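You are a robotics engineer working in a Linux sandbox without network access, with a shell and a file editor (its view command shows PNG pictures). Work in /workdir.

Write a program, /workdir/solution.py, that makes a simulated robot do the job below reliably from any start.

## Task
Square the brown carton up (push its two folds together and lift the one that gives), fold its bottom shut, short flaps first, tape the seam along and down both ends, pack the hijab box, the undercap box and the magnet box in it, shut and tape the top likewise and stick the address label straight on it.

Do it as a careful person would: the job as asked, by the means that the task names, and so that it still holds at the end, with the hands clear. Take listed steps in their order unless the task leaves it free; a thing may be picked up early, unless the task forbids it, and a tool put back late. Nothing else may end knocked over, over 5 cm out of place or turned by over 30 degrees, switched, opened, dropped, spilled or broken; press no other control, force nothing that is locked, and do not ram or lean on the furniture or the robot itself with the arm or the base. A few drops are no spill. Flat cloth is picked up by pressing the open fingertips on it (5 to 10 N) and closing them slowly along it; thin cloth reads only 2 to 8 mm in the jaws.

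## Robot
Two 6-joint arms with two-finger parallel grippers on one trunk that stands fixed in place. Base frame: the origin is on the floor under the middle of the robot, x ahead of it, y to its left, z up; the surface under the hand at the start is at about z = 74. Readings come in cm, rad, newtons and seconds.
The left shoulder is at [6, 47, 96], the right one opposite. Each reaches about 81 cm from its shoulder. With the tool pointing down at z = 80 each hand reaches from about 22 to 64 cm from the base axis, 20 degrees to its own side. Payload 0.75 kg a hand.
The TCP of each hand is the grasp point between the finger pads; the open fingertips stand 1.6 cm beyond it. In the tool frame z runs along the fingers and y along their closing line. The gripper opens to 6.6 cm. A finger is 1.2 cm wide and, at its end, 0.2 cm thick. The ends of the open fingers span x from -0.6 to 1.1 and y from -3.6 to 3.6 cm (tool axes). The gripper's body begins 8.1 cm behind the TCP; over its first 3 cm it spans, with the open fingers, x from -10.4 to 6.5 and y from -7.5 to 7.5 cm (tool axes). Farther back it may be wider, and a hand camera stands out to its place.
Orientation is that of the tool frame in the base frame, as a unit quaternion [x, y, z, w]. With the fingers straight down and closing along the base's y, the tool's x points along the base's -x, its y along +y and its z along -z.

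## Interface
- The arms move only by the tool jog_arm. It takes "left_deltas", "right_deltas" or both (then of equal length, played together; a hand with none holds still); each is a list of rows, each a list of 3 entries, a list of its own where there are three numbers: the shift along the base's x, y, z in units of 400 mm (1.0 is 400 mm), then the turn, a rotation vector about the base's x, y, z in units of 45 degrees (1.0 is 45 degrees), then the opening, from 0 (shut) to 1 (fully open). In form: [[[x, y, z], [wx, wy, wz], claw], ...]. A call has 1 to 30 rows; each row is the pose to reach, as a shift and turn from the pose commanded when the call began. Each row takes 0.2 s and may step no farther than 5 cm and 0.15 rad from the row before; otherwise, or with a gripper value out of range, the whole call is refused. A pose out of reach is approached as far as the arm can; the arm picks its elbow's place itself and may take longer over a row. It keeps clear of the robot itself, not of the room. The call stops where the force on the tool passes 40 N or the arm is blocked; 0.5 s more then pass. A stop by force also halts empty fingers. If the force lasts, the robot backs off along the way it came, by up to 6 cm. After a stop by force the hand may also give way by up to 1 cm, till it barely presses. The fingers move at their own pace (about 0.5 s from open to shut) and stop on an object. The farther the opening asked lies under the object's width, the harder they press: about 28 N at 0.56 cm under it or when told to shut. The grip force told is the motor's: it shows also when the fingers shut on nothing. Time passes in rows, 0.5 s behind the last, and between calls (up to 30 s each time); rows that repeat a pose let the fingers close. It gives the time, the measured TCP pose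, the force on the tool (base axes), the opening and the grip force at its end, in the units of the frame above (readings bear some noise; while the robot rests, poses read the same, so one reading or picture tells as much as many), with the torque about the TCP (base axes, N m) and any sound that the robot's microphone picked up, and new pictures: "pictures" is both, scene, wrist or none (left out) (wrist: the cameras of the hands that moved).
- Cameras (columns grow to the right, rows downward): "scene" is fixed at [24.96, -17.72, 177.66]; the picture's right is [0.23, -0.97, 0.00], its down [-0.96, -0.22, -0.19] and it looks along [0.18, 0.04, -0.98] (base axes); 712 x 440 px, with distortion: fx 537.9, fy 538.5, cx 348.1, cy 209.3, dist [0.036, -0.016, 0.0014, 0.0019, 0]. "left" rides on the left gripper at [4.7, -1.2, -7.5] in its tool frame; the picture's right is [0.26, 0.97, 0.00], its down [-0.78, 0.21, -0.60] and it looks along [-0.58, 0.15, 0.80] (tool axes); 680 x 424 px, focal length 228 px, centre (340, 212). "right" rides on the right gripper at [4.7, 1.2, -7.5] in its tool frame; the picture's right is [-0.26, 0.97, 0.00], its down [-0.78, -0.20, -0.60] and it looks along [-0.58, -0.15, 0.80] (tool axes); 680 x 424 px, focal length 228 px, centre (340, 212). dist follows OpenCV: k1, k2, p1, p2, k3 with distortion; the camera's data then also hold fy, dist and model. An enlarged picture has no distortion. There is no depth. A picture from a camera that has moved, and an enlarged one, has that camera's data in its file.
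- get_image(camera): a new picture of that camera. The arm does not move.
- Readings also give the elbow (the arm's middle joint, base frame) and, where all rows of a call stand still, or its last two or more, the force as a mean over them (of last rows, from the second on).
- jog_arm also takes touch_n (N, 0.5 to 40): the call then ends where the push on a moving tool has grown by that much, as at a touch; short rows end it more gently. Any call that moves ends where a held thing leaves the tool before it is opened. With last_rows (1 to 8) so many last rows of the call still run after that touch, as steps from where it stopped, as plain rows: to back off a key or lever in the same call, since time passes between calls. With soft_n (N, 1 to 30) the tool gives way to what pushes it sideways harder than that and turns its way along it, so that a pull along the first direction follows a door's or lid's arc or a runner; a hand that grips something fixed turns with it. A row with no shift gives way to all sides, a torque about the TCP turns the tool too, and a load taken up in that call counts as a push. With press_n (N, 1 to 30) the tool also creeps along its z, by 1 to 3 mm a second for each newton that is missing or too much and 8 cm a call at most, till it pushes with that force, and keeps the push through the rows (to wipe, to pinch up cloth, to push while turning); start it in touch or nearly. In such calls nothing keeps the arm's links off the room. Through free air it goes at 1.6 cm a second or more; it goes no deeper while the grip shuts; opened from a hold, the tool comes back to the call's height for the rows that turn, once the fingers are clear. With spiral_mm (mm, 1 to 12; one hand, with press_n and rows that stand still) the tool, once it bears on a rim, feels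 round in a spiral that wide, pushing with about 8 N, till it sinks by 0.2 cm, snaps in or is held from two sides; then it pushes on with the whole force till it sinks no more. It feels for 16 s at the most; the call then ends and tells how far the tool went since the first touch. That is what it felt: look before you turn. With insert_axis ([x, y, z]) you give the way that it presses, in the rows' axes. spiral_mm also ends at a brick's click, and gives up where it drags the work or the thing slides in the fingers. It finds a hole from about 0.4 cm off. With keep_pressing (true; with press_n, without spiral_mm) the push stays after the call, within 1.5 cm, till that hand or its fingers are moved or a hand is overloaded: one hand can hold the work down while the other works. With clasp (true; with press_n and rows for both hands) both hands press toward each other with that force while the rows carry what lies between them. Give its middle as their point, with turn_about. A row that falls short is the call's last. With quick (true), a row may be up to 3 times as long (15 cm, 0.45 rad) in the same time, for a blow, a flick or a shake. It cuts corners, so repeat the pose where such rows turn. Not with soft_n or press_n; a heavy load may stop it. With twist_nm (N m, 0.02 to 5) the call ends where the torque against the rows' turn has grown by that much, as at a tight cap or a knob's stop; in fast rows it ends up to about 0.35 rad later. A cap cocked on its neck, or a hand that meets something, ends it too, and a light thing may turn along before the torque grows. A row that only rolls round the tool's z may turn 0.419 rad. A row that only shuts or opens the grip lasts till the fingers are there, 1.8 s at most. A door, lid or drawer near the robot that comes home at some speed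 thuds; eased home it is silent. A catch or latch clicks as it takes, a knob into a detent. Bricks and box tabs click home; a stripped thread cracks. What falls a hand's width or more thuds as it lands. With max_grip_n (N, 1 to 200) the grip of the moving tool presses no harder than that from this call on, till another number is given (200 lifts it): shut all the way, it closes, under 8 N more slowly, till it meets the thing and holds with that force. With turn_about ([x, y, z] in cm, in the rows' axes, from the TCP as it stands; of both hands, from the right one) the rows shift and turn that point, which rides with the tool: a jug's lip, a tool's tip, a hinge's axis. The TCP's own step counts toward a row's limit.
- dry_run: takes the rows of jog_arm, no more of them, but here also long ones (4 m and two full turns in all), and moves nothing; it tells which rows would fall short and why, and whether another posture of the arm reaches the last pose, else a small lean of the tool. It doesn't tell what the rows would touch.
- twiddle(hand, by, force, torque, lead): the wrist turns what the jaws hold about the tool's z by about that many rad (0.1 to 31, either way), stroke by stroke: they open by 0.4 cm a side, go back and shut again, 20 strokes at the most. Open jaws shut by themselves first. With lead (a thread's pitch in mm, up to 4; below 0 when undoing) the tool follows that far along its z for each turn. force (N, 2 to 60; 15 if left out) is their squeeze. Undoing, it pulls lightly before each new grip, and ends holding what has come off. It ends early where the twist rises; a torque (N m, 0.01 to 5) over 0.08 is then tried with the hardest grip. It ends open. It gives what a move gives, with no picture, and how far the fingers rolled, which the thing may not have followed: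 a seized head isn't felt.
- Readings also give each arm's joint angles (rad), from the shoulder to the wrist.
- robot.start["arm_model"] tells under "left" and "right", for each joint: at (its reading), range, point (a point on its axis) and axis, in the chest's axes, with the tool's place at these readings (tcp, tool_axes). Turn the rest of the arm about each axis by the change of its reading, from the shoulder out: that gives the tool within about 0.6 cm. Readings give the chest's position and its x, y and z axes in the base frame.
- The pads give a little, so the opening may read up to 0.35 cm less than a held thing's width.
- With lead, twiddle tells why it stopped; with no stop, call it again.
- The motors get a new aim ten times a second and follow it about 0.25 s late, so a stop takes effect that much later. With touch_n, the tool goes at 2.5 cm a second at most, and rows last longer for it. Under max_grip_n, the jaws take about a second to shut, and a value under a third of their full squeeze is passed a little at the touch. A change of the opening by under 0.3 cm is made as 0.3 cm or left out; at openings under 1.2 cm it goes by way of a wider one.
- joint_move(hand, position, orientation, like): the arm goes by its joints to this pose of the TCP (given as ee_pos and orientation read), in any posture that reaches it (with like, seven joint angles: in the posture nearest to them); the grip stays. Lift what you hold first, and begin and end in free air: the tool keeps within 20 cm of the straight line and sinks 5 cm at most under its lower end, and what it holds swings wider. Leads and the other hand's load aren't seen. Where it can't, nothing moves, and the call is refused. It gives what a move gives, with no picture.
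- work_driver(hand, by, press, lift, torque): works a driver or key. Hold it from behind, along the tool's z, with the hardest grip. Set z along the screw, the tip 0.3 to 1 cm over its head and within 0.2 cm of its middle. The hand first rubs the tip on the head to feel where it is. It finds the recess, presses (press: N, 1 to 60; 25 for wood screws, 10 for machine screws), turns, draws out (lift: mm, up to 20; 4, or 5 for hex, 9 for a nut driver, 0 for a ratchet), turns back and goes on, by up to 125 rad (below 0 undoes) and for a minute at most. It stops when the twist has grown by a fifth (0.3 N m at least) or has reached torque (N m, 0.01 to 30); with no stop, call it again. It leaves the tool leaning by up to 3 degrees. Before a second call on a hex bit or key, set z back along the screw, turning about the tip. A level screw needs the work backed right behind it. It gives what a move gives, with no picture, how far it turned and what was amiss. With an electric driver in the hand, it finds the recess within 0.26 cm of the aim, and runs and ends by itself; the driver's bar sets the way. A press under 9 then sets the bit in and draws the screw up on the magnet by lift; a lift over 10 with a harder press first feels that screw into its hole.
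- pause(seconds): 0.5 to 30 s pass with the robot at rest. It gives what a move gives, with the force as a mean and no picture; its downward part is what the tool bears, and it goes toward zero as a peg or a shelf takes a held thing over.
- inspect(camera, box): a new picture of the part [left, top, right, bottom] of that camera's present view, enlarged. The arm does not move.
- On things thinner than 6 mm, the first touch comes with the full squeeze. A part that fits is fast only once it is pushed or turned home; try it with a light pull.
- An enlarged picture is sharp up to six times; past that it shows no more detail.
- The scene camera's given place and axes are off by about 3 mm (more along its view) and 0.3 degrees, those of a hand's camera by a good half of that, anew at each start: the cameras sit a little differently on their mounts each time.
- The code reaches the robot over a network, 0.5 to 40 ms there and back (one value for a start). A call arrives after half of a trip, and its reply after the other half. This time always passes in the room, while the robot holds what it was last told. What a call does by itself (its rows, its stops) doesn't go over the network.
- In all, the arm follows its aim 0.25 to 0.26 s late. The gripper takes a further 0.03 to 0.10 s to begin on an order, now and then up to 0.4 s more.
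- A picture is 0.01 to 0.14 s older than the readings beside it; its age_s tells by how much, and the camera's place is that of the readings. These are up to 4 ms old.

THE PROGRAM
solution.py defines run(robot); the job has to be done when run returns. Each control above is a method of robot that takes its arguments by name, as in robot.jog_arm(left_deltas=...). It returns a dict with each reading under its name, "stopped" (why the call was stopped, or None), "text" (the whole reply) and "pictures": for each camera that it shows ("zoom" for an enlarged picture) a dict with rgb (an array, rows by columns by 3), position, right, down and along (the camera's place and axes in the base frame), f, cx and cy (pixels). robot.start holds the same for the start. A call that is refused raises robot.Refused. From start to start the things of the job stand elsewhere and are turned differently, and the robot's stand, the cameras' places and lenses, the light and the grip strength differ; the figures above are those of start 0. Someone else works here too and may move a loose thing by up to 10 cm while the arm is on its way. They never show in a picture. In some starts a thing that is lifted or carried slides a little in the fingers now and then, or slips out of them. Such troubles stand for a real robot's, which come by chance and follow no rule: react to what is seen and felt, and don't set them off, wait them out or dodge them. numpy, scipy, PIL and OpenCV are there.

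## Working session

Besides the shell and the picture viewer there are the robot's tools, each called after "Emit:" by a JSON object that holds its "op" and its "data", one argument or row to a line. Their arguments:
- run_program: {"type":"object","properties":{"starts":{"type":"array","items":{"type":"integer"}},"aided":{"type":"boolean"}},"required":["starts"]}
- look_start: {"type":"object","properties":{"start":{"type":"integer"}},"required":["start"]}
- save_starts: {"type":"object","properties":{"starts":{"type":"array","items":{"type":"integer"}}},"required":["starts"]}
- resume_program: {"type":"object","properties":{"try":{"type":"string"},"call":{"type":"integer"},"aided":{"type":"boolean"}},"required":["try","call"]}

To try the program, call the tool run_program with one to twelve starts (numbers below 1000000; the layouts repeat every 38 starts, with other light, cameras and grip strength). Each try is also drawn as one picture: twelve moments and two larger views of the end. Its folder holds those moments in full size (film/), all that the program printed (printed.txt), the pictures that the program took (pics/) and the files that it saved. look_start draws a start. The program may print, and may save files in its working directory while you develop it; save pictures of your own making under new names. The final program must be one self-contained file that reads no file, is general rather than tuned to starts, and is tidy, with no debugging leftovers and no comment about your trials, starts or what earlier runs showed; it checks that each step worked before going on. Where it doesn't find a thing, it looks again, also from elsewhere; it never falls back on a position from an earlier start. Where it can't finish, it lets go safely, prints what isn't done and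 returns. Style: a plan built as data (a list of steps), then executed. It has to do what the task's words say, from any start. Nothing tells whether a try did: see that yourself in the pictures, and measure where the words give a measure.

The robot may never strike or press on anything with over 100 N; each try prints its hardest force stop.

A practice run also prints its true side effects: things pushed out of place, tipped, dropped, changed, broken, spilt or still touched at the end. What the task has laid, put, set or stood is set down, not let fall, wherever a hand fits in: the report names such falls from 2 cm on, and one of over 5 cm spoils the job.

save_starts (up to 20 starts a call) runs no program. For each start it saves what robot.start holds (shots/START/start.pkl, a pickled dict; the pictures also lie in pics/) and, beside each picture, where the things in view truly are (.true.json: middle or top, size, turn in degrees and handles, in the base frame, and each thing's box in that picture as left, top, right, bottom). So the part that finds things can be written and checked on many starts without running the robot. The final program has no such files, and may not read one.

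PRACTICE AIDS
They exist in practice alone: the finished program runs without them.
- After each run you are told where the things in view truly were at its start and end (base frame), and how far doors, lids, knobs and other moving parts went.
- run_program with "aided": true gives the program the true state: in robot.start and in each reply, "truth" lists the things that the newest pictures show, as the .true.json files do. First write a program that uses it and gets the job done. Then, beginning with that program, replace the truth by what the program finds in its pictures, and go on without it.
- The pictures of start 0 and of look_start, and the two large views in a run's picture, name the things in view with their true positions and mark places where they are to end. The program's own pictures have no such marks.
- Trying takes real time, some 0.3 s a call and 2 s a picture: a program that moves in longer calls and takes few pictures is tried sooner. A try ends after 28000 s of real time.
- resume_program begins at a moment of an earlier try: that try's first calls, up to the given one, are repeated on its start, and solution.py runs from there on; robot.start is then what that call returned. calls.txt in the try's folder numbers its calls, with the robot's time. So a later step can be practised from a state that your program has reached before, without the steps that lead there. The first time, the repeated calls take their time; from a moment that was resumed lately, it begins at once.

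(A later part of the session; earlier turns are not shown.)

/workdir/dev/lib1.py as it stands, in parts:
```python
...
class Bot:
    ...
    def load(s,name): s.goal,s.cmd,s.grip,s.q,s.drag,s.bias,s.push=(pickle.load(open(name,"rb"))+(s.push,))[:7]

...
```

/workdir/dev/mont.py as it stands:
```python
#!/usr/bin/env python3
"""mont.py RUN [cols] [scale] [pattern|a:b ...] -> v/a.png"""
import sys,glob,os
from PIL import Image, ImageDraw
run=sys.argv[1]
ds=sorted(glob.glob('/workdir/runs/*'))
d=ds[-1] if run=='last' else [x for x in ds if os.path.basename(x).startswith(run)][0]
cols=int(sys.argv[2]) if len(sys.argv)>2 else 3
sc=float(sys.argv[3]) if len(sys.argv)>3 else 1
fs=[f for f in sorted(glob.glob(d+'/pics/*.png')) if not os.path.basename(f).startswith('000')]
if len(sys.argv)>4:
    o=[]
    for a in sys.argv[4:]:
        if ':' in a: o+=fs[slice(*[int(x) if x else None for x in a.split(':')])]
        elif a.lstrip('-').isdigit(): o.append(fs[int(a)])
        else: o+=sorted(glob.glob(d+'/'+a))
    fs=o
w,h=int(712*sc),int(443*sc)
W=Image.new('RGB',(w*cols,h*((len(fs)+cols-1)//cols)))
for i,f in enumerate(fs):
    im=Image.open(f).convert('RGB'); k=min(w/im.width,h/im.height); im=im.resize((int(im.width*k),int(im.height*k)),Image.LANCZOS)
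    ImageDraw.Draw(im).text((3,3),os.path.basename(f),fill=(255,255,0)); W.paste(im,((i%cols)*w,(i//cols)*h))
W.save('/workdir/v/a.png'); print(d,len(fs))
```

```bash
cd /workdir; ./sm 146 150 | grep -v "held thing left\|heard"
```

```text
146_start0: 355 lines; END [] 1748.7 09:54:49
 [6 216] XX call 257 Trouble(the tape gun has slid in the fingers) run_tape:2080 < tape_seam:2155
 [6 216] XX call 294 Trouble(the tape gun has slid in the fingers) run_tape:2080 < tape_seam:2155
 [11 465] XX call 476 Trouble(the hijab box does not come up) take_box:2356 < pack:2478
 [14 591] !! call 599 stopped in row 12 (left hand): the force on the tool passed its limit at 47 N 
 [14 591] XX call 599 Trouble(the arm stopped (stopped in row 12 (left hand): the force on the tool passed its limit at 47 N)) move:436 < fold_short_f
 [15 623] XX call 644 Trouble(the long flaps do not fold down) fold_long_flaps:1818
 [15 623] XX call 658 Trouble(the hands do not get hold of the carton) move_carton:1656 < shift_carton:1697 < fold_long_flaps:1812
146_start2: 239 lines; END [] 1273.8 09:49:53
 [2 117] !! call 147 stopped in row 4 (right hand): the arm was blocked (hand on something outside) 
 [2 117] XX call 147 Trouble(the arm stopped (stopped in row 4 (right hand): the arm was blocked (hand on something outside))) move:436 < go:441 < rai
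 [11 407] XX call 415 Trouble(the hijab box is no longer where it was) take_box:2340 < pack:2478
146_start4: 263 lines; END [] 1370.5 09:50:33
 [15 479] XX call 497 Trouble(the long flaps do not fold down) fold_long_flaps:1818
 [15 479] XX call 511 Trouble(the hands do not get hold of the carton) move_carton:1656 < shift_carton:1697 < fold_long_flaps:1812
146_start5: 44 lines; END ['fold the long bottom flaps'] 439.3 09:39:44
 [5 185] XX call 205 Trouble(the long flaps do not fold down) fold_long_flaps:1818
 [5 185] XX call 206 Trouble(the right arm cannot reach that) travel:524 < move_carton:1641 < carry_carton:1664 < shift_carton:1700 < fold_long_flaps:
 [5 185] XX call 207 Trouble(the right arm cannot reach that) travel:524 < move_carton:1641 < carry_carton:1664 < shift_carton:1700 < fold_long_flaps:
 [5 185] XX call 208 Trouble(the right arm cannot reach that) travel:524 < move_carton:1641 < carry_carton:1664 < shift_carton:1700 < fold_long_flaps:
146_start6: 85 lines; END ['tape the bottom'] 2048.3 10:07:56
 [6 220] !! call 325 stopped in row 13 (right hand): the force on the tool passed its limit at 42 N 
 [6 220] XX call 327 Trouble(the tape gun does not come up) take_gun:1911 < tape_seam:2154
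 [6 220] XX call 412 Trouble(the tape gun does not come up) take_gun:1911 < tape_seam:2154
 [6 220] XX call 500 Trouble(the tape gun does not come up) take_gun:1911 < tape_seam:2154
 [6 220] XX call 588 Trouble(the tape gun does not come up) take_gun:1911 < tape_seam:2154
146_start9: 65 lines; END ['tape the bottom'] 684.1 09:42:23
 [6 222] XX call 287 Trouble(the tape gun is not to be seen) find:1166 < find_gun:1278 < take_gun:1891 < tape_seam:2154
 [6 222] XX call 302 Trouble(the tape gun is not to be seen) find:1166 < find_gun:1278 < take_gun:1891 < tape_seam:2154
 [6 222] XX call 317 Trouble(the tape gun is not to be seen) find:1166 < find_gun:1278 < take_gun:1891 < tape_seam:2154
 [6 222] XX call 332 Trouble(the tape gun is not to be seen) find:1166 < find_gun:1278 < take_gun:1891 < tape_seam:2154
```

```bash
cd /workdir; for s in 9 6 0; do echo "== $s"; ./lg 146_start$s 170 | sed -n '/>> 6/,/>> 7/p' | grep -v "^   go\|stand (\|confirm\|squeeze" | head -32; done
```

```text
== 9
>> 6 tape the bottom call 222 t=436
   grip 8.6 2.22
   !! call 250 stopped in row 22 (right hand): the held thing left the tool 
   grip 0 0
   gun hold False [0 0 0] 0 0
   gun_sits_well False TRUE droop 27 centre [0.2 -10.5 -10.3] handle [-6.8 -15.9 -13.8]
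   grip 0.1 0
   grip 0 5.93
   grip 8.6 2.26
   grip 22 2.18
   gun hold True [-5.7 0 0.4] -48.9 2.18
   gun_sits_well False TRUE droop 0 centre [0.4 0.2 2.8] handle [-8.9 -1.7 2.8]
   grip 11.3 2.18
   grip 0.3 5.89
   !! call 275  heard: thud
XX call 287 Trouble(the tape gun is not to be seen) find:1166 < find_gun:1278 < take_gun:1891 < tape_seam:2154
XX call 302 Trouble(the tape gun is not to be seen) find:1166 < find_gun:1278 < take_gun:1891 < tape_seam:2154
XX call 317 Trouble(the tape gun is not to be seen) find:1166 < find_gun:1278 < take_gun:1891 < tape_seam:2154
XX call 332 Trouble(the tape gun is not to be seen) find:1166 < find_gun:1278 < take_gun:1891 < tape_seam:2154
END [tape the bottom] 684.1
== 6
>> 6 tape the bottom call 220 t=464
   grip 9.9 2.26
   grip 32.8 2.18
   gun hold True [-6.2 0 -0] -46.7 2.18
   gun_sits_well False TRUE droop 0 centre [0.5 0.2 3] handle [-8.8 -1.5 2.9]
   grip 10.5 2.21
   grip 0.1 5.9
   grip 10.4 2.26
   grip 33 2.18
   gun hold True [-6.4 0 0.1] -48.3 2.18
   gun_sits_well False TRUE droop 0 centre [0.4 0.3 2.8] handle [-9 -1.5 2.8]
   grip 10.3 2.21
   grip 0.2 5.9
   grip 7.9 2.26
   grip 32.6 2.18
   gun hold True [-6.8 0 -0.1] -47.4 2.18
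   gun_sits_well False TRUE droop 0 centre [0.4 0.3 2.9] handle [-9 -1.5 2.8]
   grip 10.5 2.21
   grip 0.2 5.9
   grip 9.4 2.26
   grip 32.2 2.18
   gun hold True [-6.4 0 -0.1] -48.9 2.18
   gun_sits_well False TRUE droop 0 centre [0.2 0.4 2.8] handle [-9.1 -1.5 2.8]
   grip 11 2.21
   grip 0.1 5.9
   grip 10.2 2.24
   grip 32 2.18
   gun hold True [-6 0 0.1] -48.3 2.18
   gun_sits_well False TRUE droop 0 centre [0.3 0.4 2.7] handle [-9 -1.5 2.8]
   grip 7.9 2.21
   !! call 325 stopped in row 13 (right hand): the force on the tool passed its limit at 42 N 
   grip 0 5.9
== 0
>> 6 tape the bottom call 216 t=439
   grip 8.8 2.18
   grip 27.7 2.18
   gun hold True [0.4 0 0.3] -0.3 2.18
   gun_sits_well True TRUE droop 0 centre [0.5 0.2 2.9] handle [-9 -1.3 2.9]
   gun hold True [-2.1 0 1.5] -23.2 2.18
   gun_sits_well False TRUE droop 1 centre [0.5 -0.3 2.7] handle [-8.9 -1.8 2.5]
XX call 257 Trouble(the tape gun has slid in the fingers) run_tape:2080 < tape_seam:2155
   gun hold True [0.2 0 0.4] 0.2 2.18
   gun_sits_well True TRUE droop 0 centre [0.5 0.1 2.9] handle [-8.9 -1.4 2.8]
   grip 10.9 2.18
   grip 0.1 5.99
   grip 8.2 2.18
   grip 27.7 2.18
   gun hold True [0.2 0 0.3] 1.1 2.18
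   gun_sits_well True TRUE droop 0 centre [0.4 0.1 3] handle [-8.9 -1.5 2.9]
   gun hold True [-2.1 0 1.5] -22.9 2.18
   gun_sits_well False TRUE droop 1 centre [0.5 -0.3 2.7] handle [-9 -1.8 2.5]
XX call 294 Trouble(the tape gun has slid in the fingers) run_tape:2080 < tape_seam:2155
   gun hold True [0.2 0 0.3] 0.8 2.18
   gun_sits_well True TRUE droop 0 centre [0.5 0.1 3] handle [-8.8 -1.5 2.9]
   grip 11.9 2.18
   grip 0 5.88
   grip 8.5 2.18
   grip 27.6 2.18
   gun hold True [0.5 0 0.4] 0.3 2.18
   gun_sits_well True TRUE droop 0 centre [0.3 0 2.8] handle [-9 -1.4 2.9]
   gun hold True [-0.2 0 0.7] -1.8 2.18
   gun_sits_well True TRUE droop 1 centre [0.4 -0.3 2.5] handle [-9.1 -1.7 2.4]
   sight score 0.86 [-0.5 -1.1 0] -3.5
   sight was [15.5 0.2 1.1] now [15.5 -0.8 1.1] TRUE ([15 -0.7 1.7] -35 0)
   !! call 366  heard: snap
```

```bash
cd /workdir; for s in 6 9 0 2; do ls runs/146_start$s/pics/*right.png | sed 's#.*/##' | head -12 | tr '\n' ' '; echo; done; cat src/30_sight.py; sed -n '/def lying_gun/,/^def spot_gun/p' src/35_things.py; grep -n "GUN_" src/35_things.py
```

```text
000_right.png 275_right.png 281_right.png 294_right.png 300_right.png 313_right.png 319_right.png 332_right.png 338_right.png 351_right.png 357_right.png 373_right.png 
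000_right.png 279_right.png 285_right.png 299_right.png 305_right.png 316_right.png 319_right.png 322_right.png 331_right.png 334_right.png 337_right.png 347_right.png 
000_right.png 275_right.png 281_right.png 292_right.png 297_right.png 314_right.png 320_right.png 331_right.png 336_right.png 353_right.png 359_right.png 369_right.png 
000_right.png 303_right.png 309_right.png 320_right.png 360_right.png 375_right.png 588_right.png 594_right.png 604_right.png 642_right.png 656_right.png 
# --------------------------------------------------------------------------------------------
# Pictures
# --------------------------------------------------------------------------------------------

# A tint is (log red/green, log blue/green). Pictures are balanced to give wood and card this one.
WOOD_TINT = vec(0.20, -0.29)

# Hue is the bearing of the tint, depth its length, and light the log brightness over the wood's.
# Pale colours burn out to white in a bright picture.
Colour = namedtuple('Colour', 'hue spread depth light pale', defaults=(False,))
WOOD = Colour(-55, 20, (0.17, 0.75), (-1.0, 0.5))
BARE_TABLE = Colour(-55, 17, (0.17, 0.56), (-0.75, 0.45))
PINK = Colour(0, 27, (0.11, 0.70), (-1.2, 1.0), pale=True)
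GREEN = Colour(-118, 35, (0.09, 0.70), (-1.0, 0.8))
BLUE = Colour(122, 35, (0.15, 1.00), (-1.0, 0.8))
RED = Colour(-3, 22, (0.33, 2.50), (-0.9, 0.8))
DEEP_RED = Colour(-7, 18, (0.55, 2.50), (-2.4, 0.8))
GREY = Colour(0, 360, (-1.0, 0.19), (-3.0, 0.3))
WHITE = Colour(0, 360, (-1.0, 0.16), (0.27, 2.0))

EDGE_BINS = 16


def between(values, low, high, soft):
    """1 well inside the range, 0 well outside it, and a ramp of that width at its ends."""
    return np.clip(np.minimum(values - low, high - values) / soft + 0.5, 0, 1)


class View:
    """A picture together with its camera, whose given place is corrected by a shift and a twist."""

    def __init__(self, picture, shift=ZERO, twist=ZERO, balance=None):
        self.eye = vec(*picture['position']) + shift
        self.axes = np.array([picture[axis] for axis in ('right', 'down', 'along')]) @ matrix(twist).T
        self.focal = vec(picture['f'], picture.get('fy') or picture['f'])
        self.centre = vec(picture['cx'], picture['cy'])
        self.lens = picture.get('dist')
        self.rgb = np.asarray(picture['rgb'])
        self.size = vec(*self.rgb.shape[1::-1])
        self.log = np.log(cv2.GaussianBlur(self.rgb.astype(np.float32), (0, 0), 0.8) + 4)
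        tint = self.log[..., [0, 2]] - self.log[..., 1:2]
        light = self.log.mean(axis=2)
        self.balance = balance or self._wood(tint, light)
        tint = tint + (WOOD_TINT - self.balance[0]).astype(np.float32)
        self.hue = np.degrees(np.arctan2(tint[..., 1], tint[..., 0]))
        self.depth = np.hypot(tint[..., 0], tint[..., 1])
        self.light = light - self.balance[1]

    @staticmethod
    def _wood(tint, light):
        wood = (np.abs(tint - WOOD_TINT).max(axis=2) < 0.17) & (light > 4.2)
        if wood.mean() < 0.03:
            return WOOD_TINT, 4.9
        return np.median(tint[wood], axis=0), float(np.median(light[wood]))

    def seen_from(self, origin, axes):
        """The same view in other axes, which have that origin on the table under the robot."""
        view = copy.copy(self)
        view.eye, view.axes = (self.eye - origin) @ axes + TABLE * Z, self.axes @ axes
        return view

    def project(self, points):
        seen = (np.asarray(points) - self.eye) @ self.axes.T
        depth = np.maximum(seen[..., 2], 1e-3)
        x, y = seen[..., 0] / depth, seen[..., 1] / depth
        if self.lens is not None:
            k1, k2, p1, p2, k3 = self.lens
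            r2 = np.minimum(x * x + y * y, 1.5)
            gain = 1 + r2 * (k1 + r2 * (k2 + r2 * k3))
            x, y = (x * gain + 2 * p1 * x * y + p2 * (r2 + 2 * x * x),
                    y * gain + 2 * p2 * x * y + p1 * (r2 + 2 * y * y))
        return np.stack([x, y], axis=-1) * self.focal + self.centre

    def scale(self, point):
        """Pixels to the cm at a point."""
        return self.focal[0] / max((point - self.eye) @ self.axes[2], 3.0)

    def inside(self, pixels):
        return ((pixels >= 0) & (pixels <= self.size - 1)).all(axis=-1)

    def sample(self, image, points, outside=0.0):
        pixels = self.project(points)
        values = ndimage.map_coordinates(image, [pixels[..., 1], pixels[..., 0]], order=1)
        return np.where(self.inside(pixels), values, outside)

    def likeness(self, colour):
        """How well each pixel has that colour, from 0 to 1."""
        like = (between(wrap(self.hue - colour.hue), -colour.spread, colour.spread, 10)
                * between(self.depth, *colour.depth, 0.05)
                * between(self.light, *colour.light, 0.12))
        if colour.pale:
            red, green, blue = np.moveaxis(np.exp(self.log) - 4, 2, 0)
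            burnt = between(red, 247, 300, 6) * between(blue - green, -22, 30, 8)
            like = np.maximum(like, burnt)
        return like.astype(np.float32)

    def robot(self):
        """The dark grey pixels, which may be the robot hiding something."""
        return ((self.light < -0.4) & (self.depth < 0.2) | (self.light < -1.3)).astype(np.float32)

    def share(self, colour, points):
        """The share of these points that show that colour, of those that can be seen.

        Also gives the share that can be seen.
        """
        seen = self.sample(self.robot(), points, outside=1.0) < 0.3
        like = self.sample(self.likeness(colour), points) > 0.5
        return (like & seen).sum() / max(seen.sum(), 1), seen.mean()


def grid(along, across, up, step=0.5):
    """Points that fill a level rectangle."""
    a, b = np.meshgrid(*(np.linspace(low, high, 1 + max(1, round((high - low) / step)))
                         for low, high in (along, across)), indexing='ij')
    return np.stack([a, b, np.full(a.shape, float(up))], axis=-1)


def plate(start, end, reach):
    """The four corners of a face that reaches out from the line between two points."""
    return np.array([start, end, np.add(end, reach), np.add(start, reach)], float)


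def slab(along, across, up):
    return plate((along[0], across[0], up), (along[1], across[0], up), (across[1] - across[0]) * Y)


def sides(face, drop):
    return [plate(a, b, -drop * Z) for a, b in zip(face, np.roll(face, -1, axis=0))]


def cuboid(size, foot=0.0):
    length, width, height = size
    top = slab((-length / 2, length / 2), (-width / 2, width / 2), foot + height)
    return [top] + sides(top, height)


def ring(centre, radius):
    return np.array([centre + radius * heading(angle) for angle in range(0, 360, 15)])


def hidden(points, eye, faces):
    """Which points lie behind one of the four-cornered faces."""
    rays = eye - points
    rays = rays / np.linalg.norm(rays, axis=-1, keepdims=True)
    behind = np.zeros(points.shape[:-1], bool)
    for face in faces:
        if len(face) == 4:
            a, b = face[1] - face[0], face[3] - face[0]
            a, b, across = np.linalg.inv(np.column_stack([a, b, unit(np.cross(a, b))]))
            way = (face[0] - points) @ across / (rays @ across + 1e-9)
            hit = points + way[..., None] * rays - face[0]
            behind |= (way > 0.5) & (np.abs(hit @ a - 0.5) < 0.5) & (np.abs(hit @ b - 0.5) < 0.5)
    return behind


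def outline(faces, eye, count=320):
    """Points along the edges of the faces that the eye sees, and the edges' directions there."""
    edges = [(a, b) for face in faces for a, b in zip(face, np.roll(face, -1, axis=0))]
    edges = list({tuple(np.round(a + b, 1)): (a, b) for a, b in edges if norm(b - a) > 0}.values())
    step = sum(norm(b - a) for a, b in edges) / count
    points, directions = [], []
    for a, b in edges:
        number = max(1, round(norm(b - a) / step))
        points += [a + (b - a) * (i + 0.5) / number for i in range(number)]
        directions += [unit(b - a)] * number
    points, directions = np.array(points), np.array(directions)
    seen = ~hidden(points, eye, faces)
    return points[seen], directions[seen]


class Edges:
    """The edges in a view, sorted by direction, for fitting shapes to them.

    With a colour, only the rim of what has that colour counts.
    """

    def __init__(self, view, colour=None):
        self.view = view
        image, level = (view.likeness(colour)[..., None], 0.05) if colour else (view.log, 0.012)
        gy, gx = (ndimage.gaussian_filter(image, (1, 1, 0), order=order)
                  for order in ((1, 0, 0), (0, 1, 0)))
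        xx, xy, yy = (cv2.GaussianBlur((a * b).mean(axis=2), (0, 0), 1.0)
                      for a, b in ((gx, gx), (gx, gy), (gy, gy)))
        maps = []
        for index in range(EDGE_BINS):
            sin, cos = sin_cos(index * 180 / EDGE_BINS)
            along = np.maximum(cos * cos * xx + 2 * sin * cos * xy + sin * sin * yy, 0)
            strength = np.maximum(np.sqrt(np.maximum(xx + yy - along, 0)) - 2 * np.sqrt(along), 0)
            maps.append(strength / (strength + level))
        self.maps = {0: np.array(maps)}

    def without_robot(self):
        self.maps = {0: self.maps[0] * (1 - cv2.dilate(self.view.robot(), np.ones((7, 7))))}
        return self

    def _widened(self, pixels):
        if pixels not in self.maps:
            kernel = np.ones((2 * pixels + 1,) * 2, np.uint8)
            self.maps[pixels] = np.array([
                cv2.GaussianBlur(cv2.dilate(image, kernel), (0, 0), pixels / 2)
                for image in self.maps[0]])
        return self.maps[pixels]

    def _strengths(self, points, directions, shifts, slack):
        way = self.view.project(points + 0.1 * directions) - self.view.project(points)
        bins = np.round(np.arctan2(way[:, 1], way[:, 0]) / np.pi * EDGE_BINS).astype(int)
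        pixels = np.round(self.view.project(points + shifts[:, None])).astype(int)
        inside = self.view.inside(pixels)
        pixels[~inside] = 0
        return self._widened(slack)[bins % EDGE_BINS, pixels[..., 1], pixels[..., 0]] * inside

    def match(self, points, directions, shifts=ZERO[None], slack=0):
        """The mean edge strength along an outline, for each of its shifts."""
        return self._strengths(points, directions, shifts, slack).mean(axis=1)

    def score(self, faces, place, slack=1):
        points, directions = outline(faces, place.local(self.view.eye))
        return float(self.match(place.world(points), directions @ place.axes.T, slack=slack)[0])

    def evidence(self, faces, place):
        """The length of the edges that a shape explains, less that of those it claims in vain."""
        points, directions = outline(faces, place.local(self.view.eye), 1200)
        points, scale = place.world(points), self.view.scale(place.at())
        found = self._strengths(points, directions @ place.axes.T, ZERO[None], round(0.15 * scale))[0]
        pixels = self.view.project(points)
        neighbours = spatial.cKDTree(pixels).query_ball_point(pixels, 0.5 * scale, return_length=True)
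        return float(((found - 0.35) * self.view.inside(pixels) / neighbours).sum())

    def _search(self, faces, guess, reach, swing, step, keep):
        points, directions = outline(faces, guess.local(self.view.eye), 160 if keep > 1 else 400)
        turn_step = math.degrees(step / np.hypot(points[:, 0], points[:, 1]).max())
        offsets, turns = (np.arange(-round(span / each), round(span / each) + 1) * each
                          for span, each in ((reach, step), (swing, turn_step)))
        shifts = np.array([(a, b, 0) for a in offsets for b in offsets])
        slack = int(0.55 * step * self.view.scale(guess.at()))
        places = [guess._replace(yaw=guess.yaw + angle) for angle in turns]
        scores = np.array([self.match(p.world(points), directions @ p.axes.T, shifts, slack)
                           for p in places]).reshape(len(turns), len(offsets), len(offsets))
        peaks = np.argwhere(scores == ndimage.maximum_filter(scores, 3))
        peaks = sorted(map(tuple, peaks), key=lambda peak: -scores[peak])[:keep]
        return [Place(guess.x + offsets[a], guess.y + offsets[b], places[t].yaw)
                for t, a, b in peaks], turn_step

    def fit(self, faces, guess, reach, swing):
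        """The best place for a shape within reach of a guess, and how well it fits there."""
        first = max(0.4, reach / 22)
        places, first_turn = self._search(faces, guess, reach, swing, first, keep=6)
        found = []
        for place in places:
            step, turn_step = first, first_turn
            while step > 0.07:
                (place,), turn_step = self._search(faces, place, 1.2 * step,
                                                   1.2 * turn_step * (swing > 0), step / 2.5, 1)
                step /= 2.5
            found.append((self.score(faces, place), place))
        score, place = max(found)
        return place, score


def lying_gun():
    """The outline of the gun's red parts, the handle and the hub."""
    handle = slab((-15.3, -2.3), (-2.9, -0.7), GUN_MIDDLE + 0.9)
    return [handle, ring(GUN_ROLL + (GUN_MIDDLE + 2.6) * Z, 3.6)]


def label_face(up):
    length, width = LABEL_SIZE
    return [slab((-length / 2, length / 2), (-width / 2, width / 2), up)]


def blobs(view, colour, up, area, region=((20, 78), (-72, 55))):
    """The places of the largest patches of a colour at a height, of about that area or less."""
    points = grid(*region, TABLE + up)
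    mask = ndimage.binary_closing(view.sample(view.likeness(colour), points) > 0.5, iterations=2)
    labels, count = ndimage.label(ndimage.binary_opening(mask, iterations=2))
    patches = [points[labels == index + 1][:, :2] for index in range(count)]
    patches = [p for p in patches if 0.25 * area < len(p) / 4 < 3.2 * area]
    return [Place(*p.mean(axis=0), bearing(np.linalg.eigh(np.cov(p.T))[1][:, 1]))
            for p in sorted(patches, key=len, reverse=True)[:4]]


def box_top(box, foot=0.0):
    length, width, height = box.size
    return grid((0.4 - length / 2, length / 2 - 0.4), (0.4 - width / 2, width / 2 - 0.4),
                foot + height, 0.3)


def fit_box(view, box, guess, reach, swing, foot=0.0):
    """The place of a box near a guess and how sure that is, or None if it is not there."""
    place, score = Edges(view, box.colour).fit(cuboid(box.size, foot), guess, reach, swing)
    like, seen = view.share(box.colour, place.world(box_top(box, foot)))
    return (place, score * like) if like > 0.7 and seen > 0.25 and score > 0.25 else None


def spot_box(view, box):
    length, width, height = box.size
    fits = [fit_box(view, box, guess, 3, 90)
            for guess in blobs(view, box.colour, height, length * width, ((22, 70), (-45, 48)))]
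    fits = [fit for fit in fits if fit]
    return max(fits, key=lambda fit: fit[1])[0] if fits else None


def fit_flat_carton(view, guess, reach, swing):
    place, score = Edges(view).fit(flat_carton(), guess, reach, swing)
    return place if score > 0.38 else None


def fit_lying_carton(view, guess, reach, angles):
    """The place of the lying carton and the angle of its short walls, or None."""
    edges, angle, place = Edges(view), angles[len(angles) // 2], guess
    for _ in range(3):
        place, _ = edges.fit(lying_carton(angle), place, reach, 3 * reach)
        options = [(place.shifted(share * WIDTH * (sin_cos(angle)[1] - sin_cos(other)[1])), other)
                   for other in angles for share in (0, 0.5, 1)]
        place, angle = max(options, key=lambda option: edges.evidence(lying_carton(option[1]), option[0]))
        reach = 1
    return (place, angle) if edges.evidence(lying_carton(angle), place) > 18 else None


def fit_standing_carton(view, rim, guess, expected, reach):
    """The place of the standing carton and the angles of its flaps, or None."""
    edges = Edges(view)

    def merit(flaps, place):
        surprise = sum(min(abs(a - b) / 10, 4) for a, b in zip(flaps[:4], expected))
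        return edges.evidence(standing_carton(rim, flaps), place) - surprise

    def fit(flaps, place, reach):
        place, _ = edges.fit(standing_carton(rim, flaps), place, reach, 2.5 * reach)
        return merit(flaps, place), place, flaps

    loose = rim == BOTTOM_UP and expected.left < 45
    _, place, flaps = max(fit(expected._replace(shear=shear), guess, reach)
                          for shear in ((-24, -16, -8, 0, 8, 16, 24) if loose else (0,)))
    for name in () if expected == SHUT else ('near', 'far', 'right', 'left'):
        options = [flaps] + [flaps._replace(**{name: angle}) for angle in range(-90, 91, 6)]
        flaps = max(options, key=lambda option: merit(option, place))
    evidence, place, flaps = fit(flaps, place, 1)
    return (place, flaps) if evidence > 26 else None


def fit_gun(view, guess, reach, swing):
    place, score = Edges(view, RED).fit(lying_gun(), guess, reach, swing)
    return place if score > 0.38 else None


def spot_gun(view):
29:GUN_MIDDLE = 2.9
30:GUN_ROLL = vec(3.9, 0.7, 0)
31:GUN_ROLLER = vec(14.2, -5.0, GUN_MIDDLE)
68:    handle = slab((-15.3, -2.3), (-2.9, -0.7), GUN_MIDDLE + 0.9)
69:    return [handle, ring(GUN_ROLL + (GUN_MIDDLE + 2.6) * Z, 3.6)]
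157:            for patch in blobs(view, RED, 2 * GUN_MIDDLE, 40, ((22, 72), (-78, 5)))]
```

```bash
cd /workdir; python dev/mont.py 146_start6 3 0.8 pics/275_right.png pics/281_right.png ../146_start9/pics/285_right.png ../146_start9/pics/305_right.png ../146_start0/pics/292_right.png ../146_start2/pics/309_right.png
```

```text
/workdir/runs/146_start6 6
```

View /workdir/v/a.png

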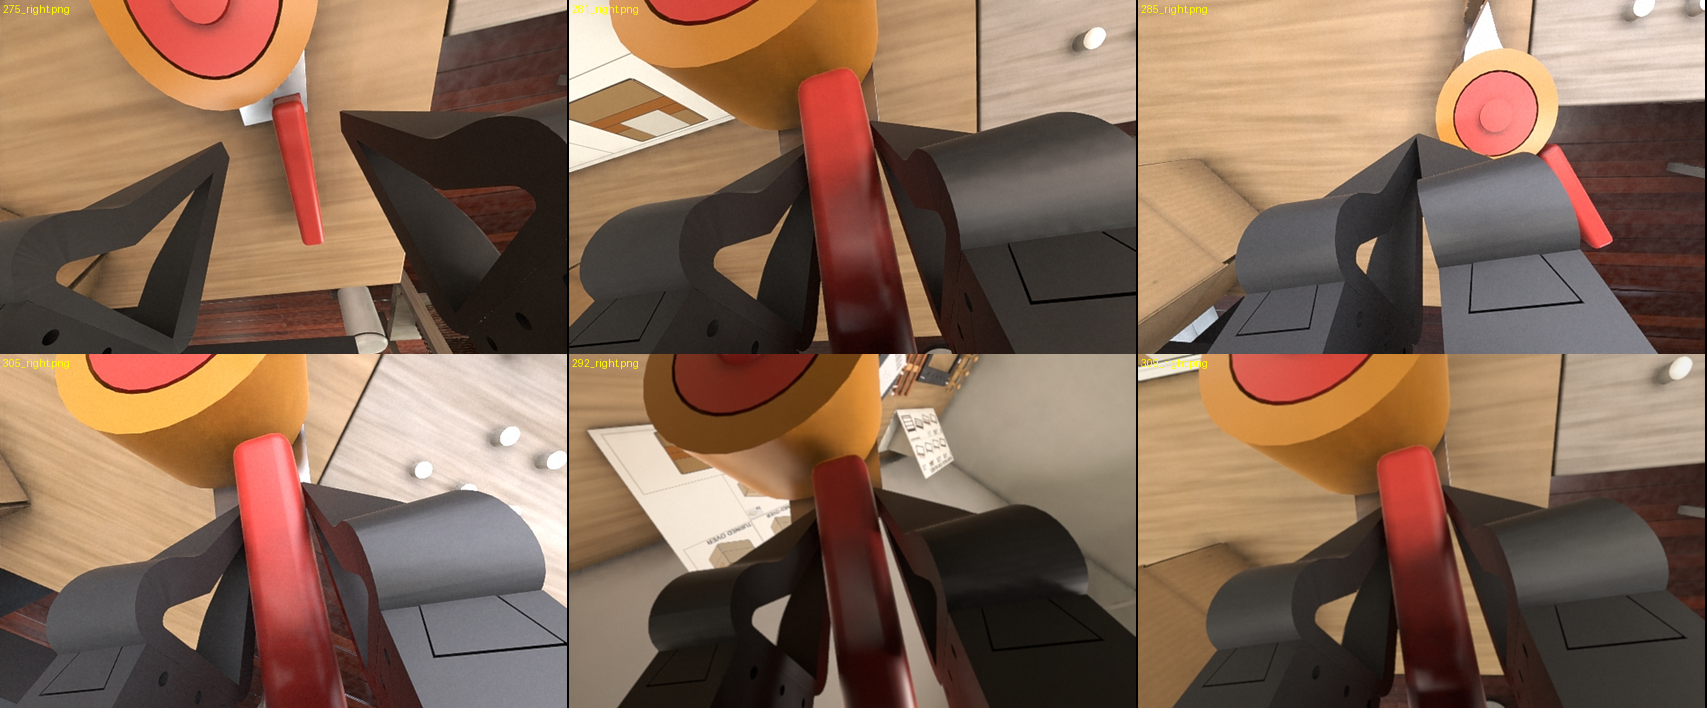

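```bash
cd /workdir; ls runs/146_start9/pics/*.png | sed 's#.*/##' | sed -n '/^26/,$p' | head -20 | tr '\n' ' '; sed -n '244,277p' runs/146_start9/calls.txt | tr '\n' ';'; for f in 279_right 285_right 299_right; do python - <<E
import json,glob
for f in glob.glob('runs/146_start9/pics/$f*.json'):
    d=json.load(open(f)); print(f, {k:d[k] for k in d if k in('position',)} if isinstance(d,dict) else '')
E
done; python dev/mont.py 146_start9 3 0.8 'pics/2[7-9]*_scene.png' pics/279_right.png pics/299_right.png 'pics/31*_scene.png'
```

```text
244 487.2 s jog_arm;245 487.9 s jog_arm;246 487.9 s get_image;247 490.0 s jog_arm;248 490.7 s jog_arm;249 494.3 s jog_arm;250 499.7 s jog_arm;251 501.0 s jog_arm;252 501.1 s get_image;253 504.1 s jog_arm;254 507.1 s jog_arm;255 508.8 s jog_arm;256 510.5 s jog_arm;257 515.4 s jog_arm;258 516.3 s jog_arm;259 517.0 s joint_move;260 517.8 s jog_arm;261 517.8 s get_image;262 524.2 s jog_arm;263 525.1 s jog_arm;264 525.8 s jog_arm;265 525.9 s get_image;266 527.9 s jog_arm;267 528.6 s jog_arm;268 532.2 s jog_arm;269 537.1 s jog_arm;270 538.5 s jog_arm;271 538.5 s get_image;272 543.0 s jog_arm;273 546.9 s jog_arm;274 548.4 s jog_arm;275 550.1 s jog_arm;276 554.9 s jog_arm;277 557.1 s jog_arm;runs/146_start9/pics/279_right.json {'position': [48.45, -55.16, 91.07]}
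runs/146_start9/pics/285_right.json {'position': [53.85, -54.1, 98.27]}
runs/146_start9/pics/299_right.json {'position': [53.47, -64.49, 90.95]}
/workdir/runs/146_start9 5
```

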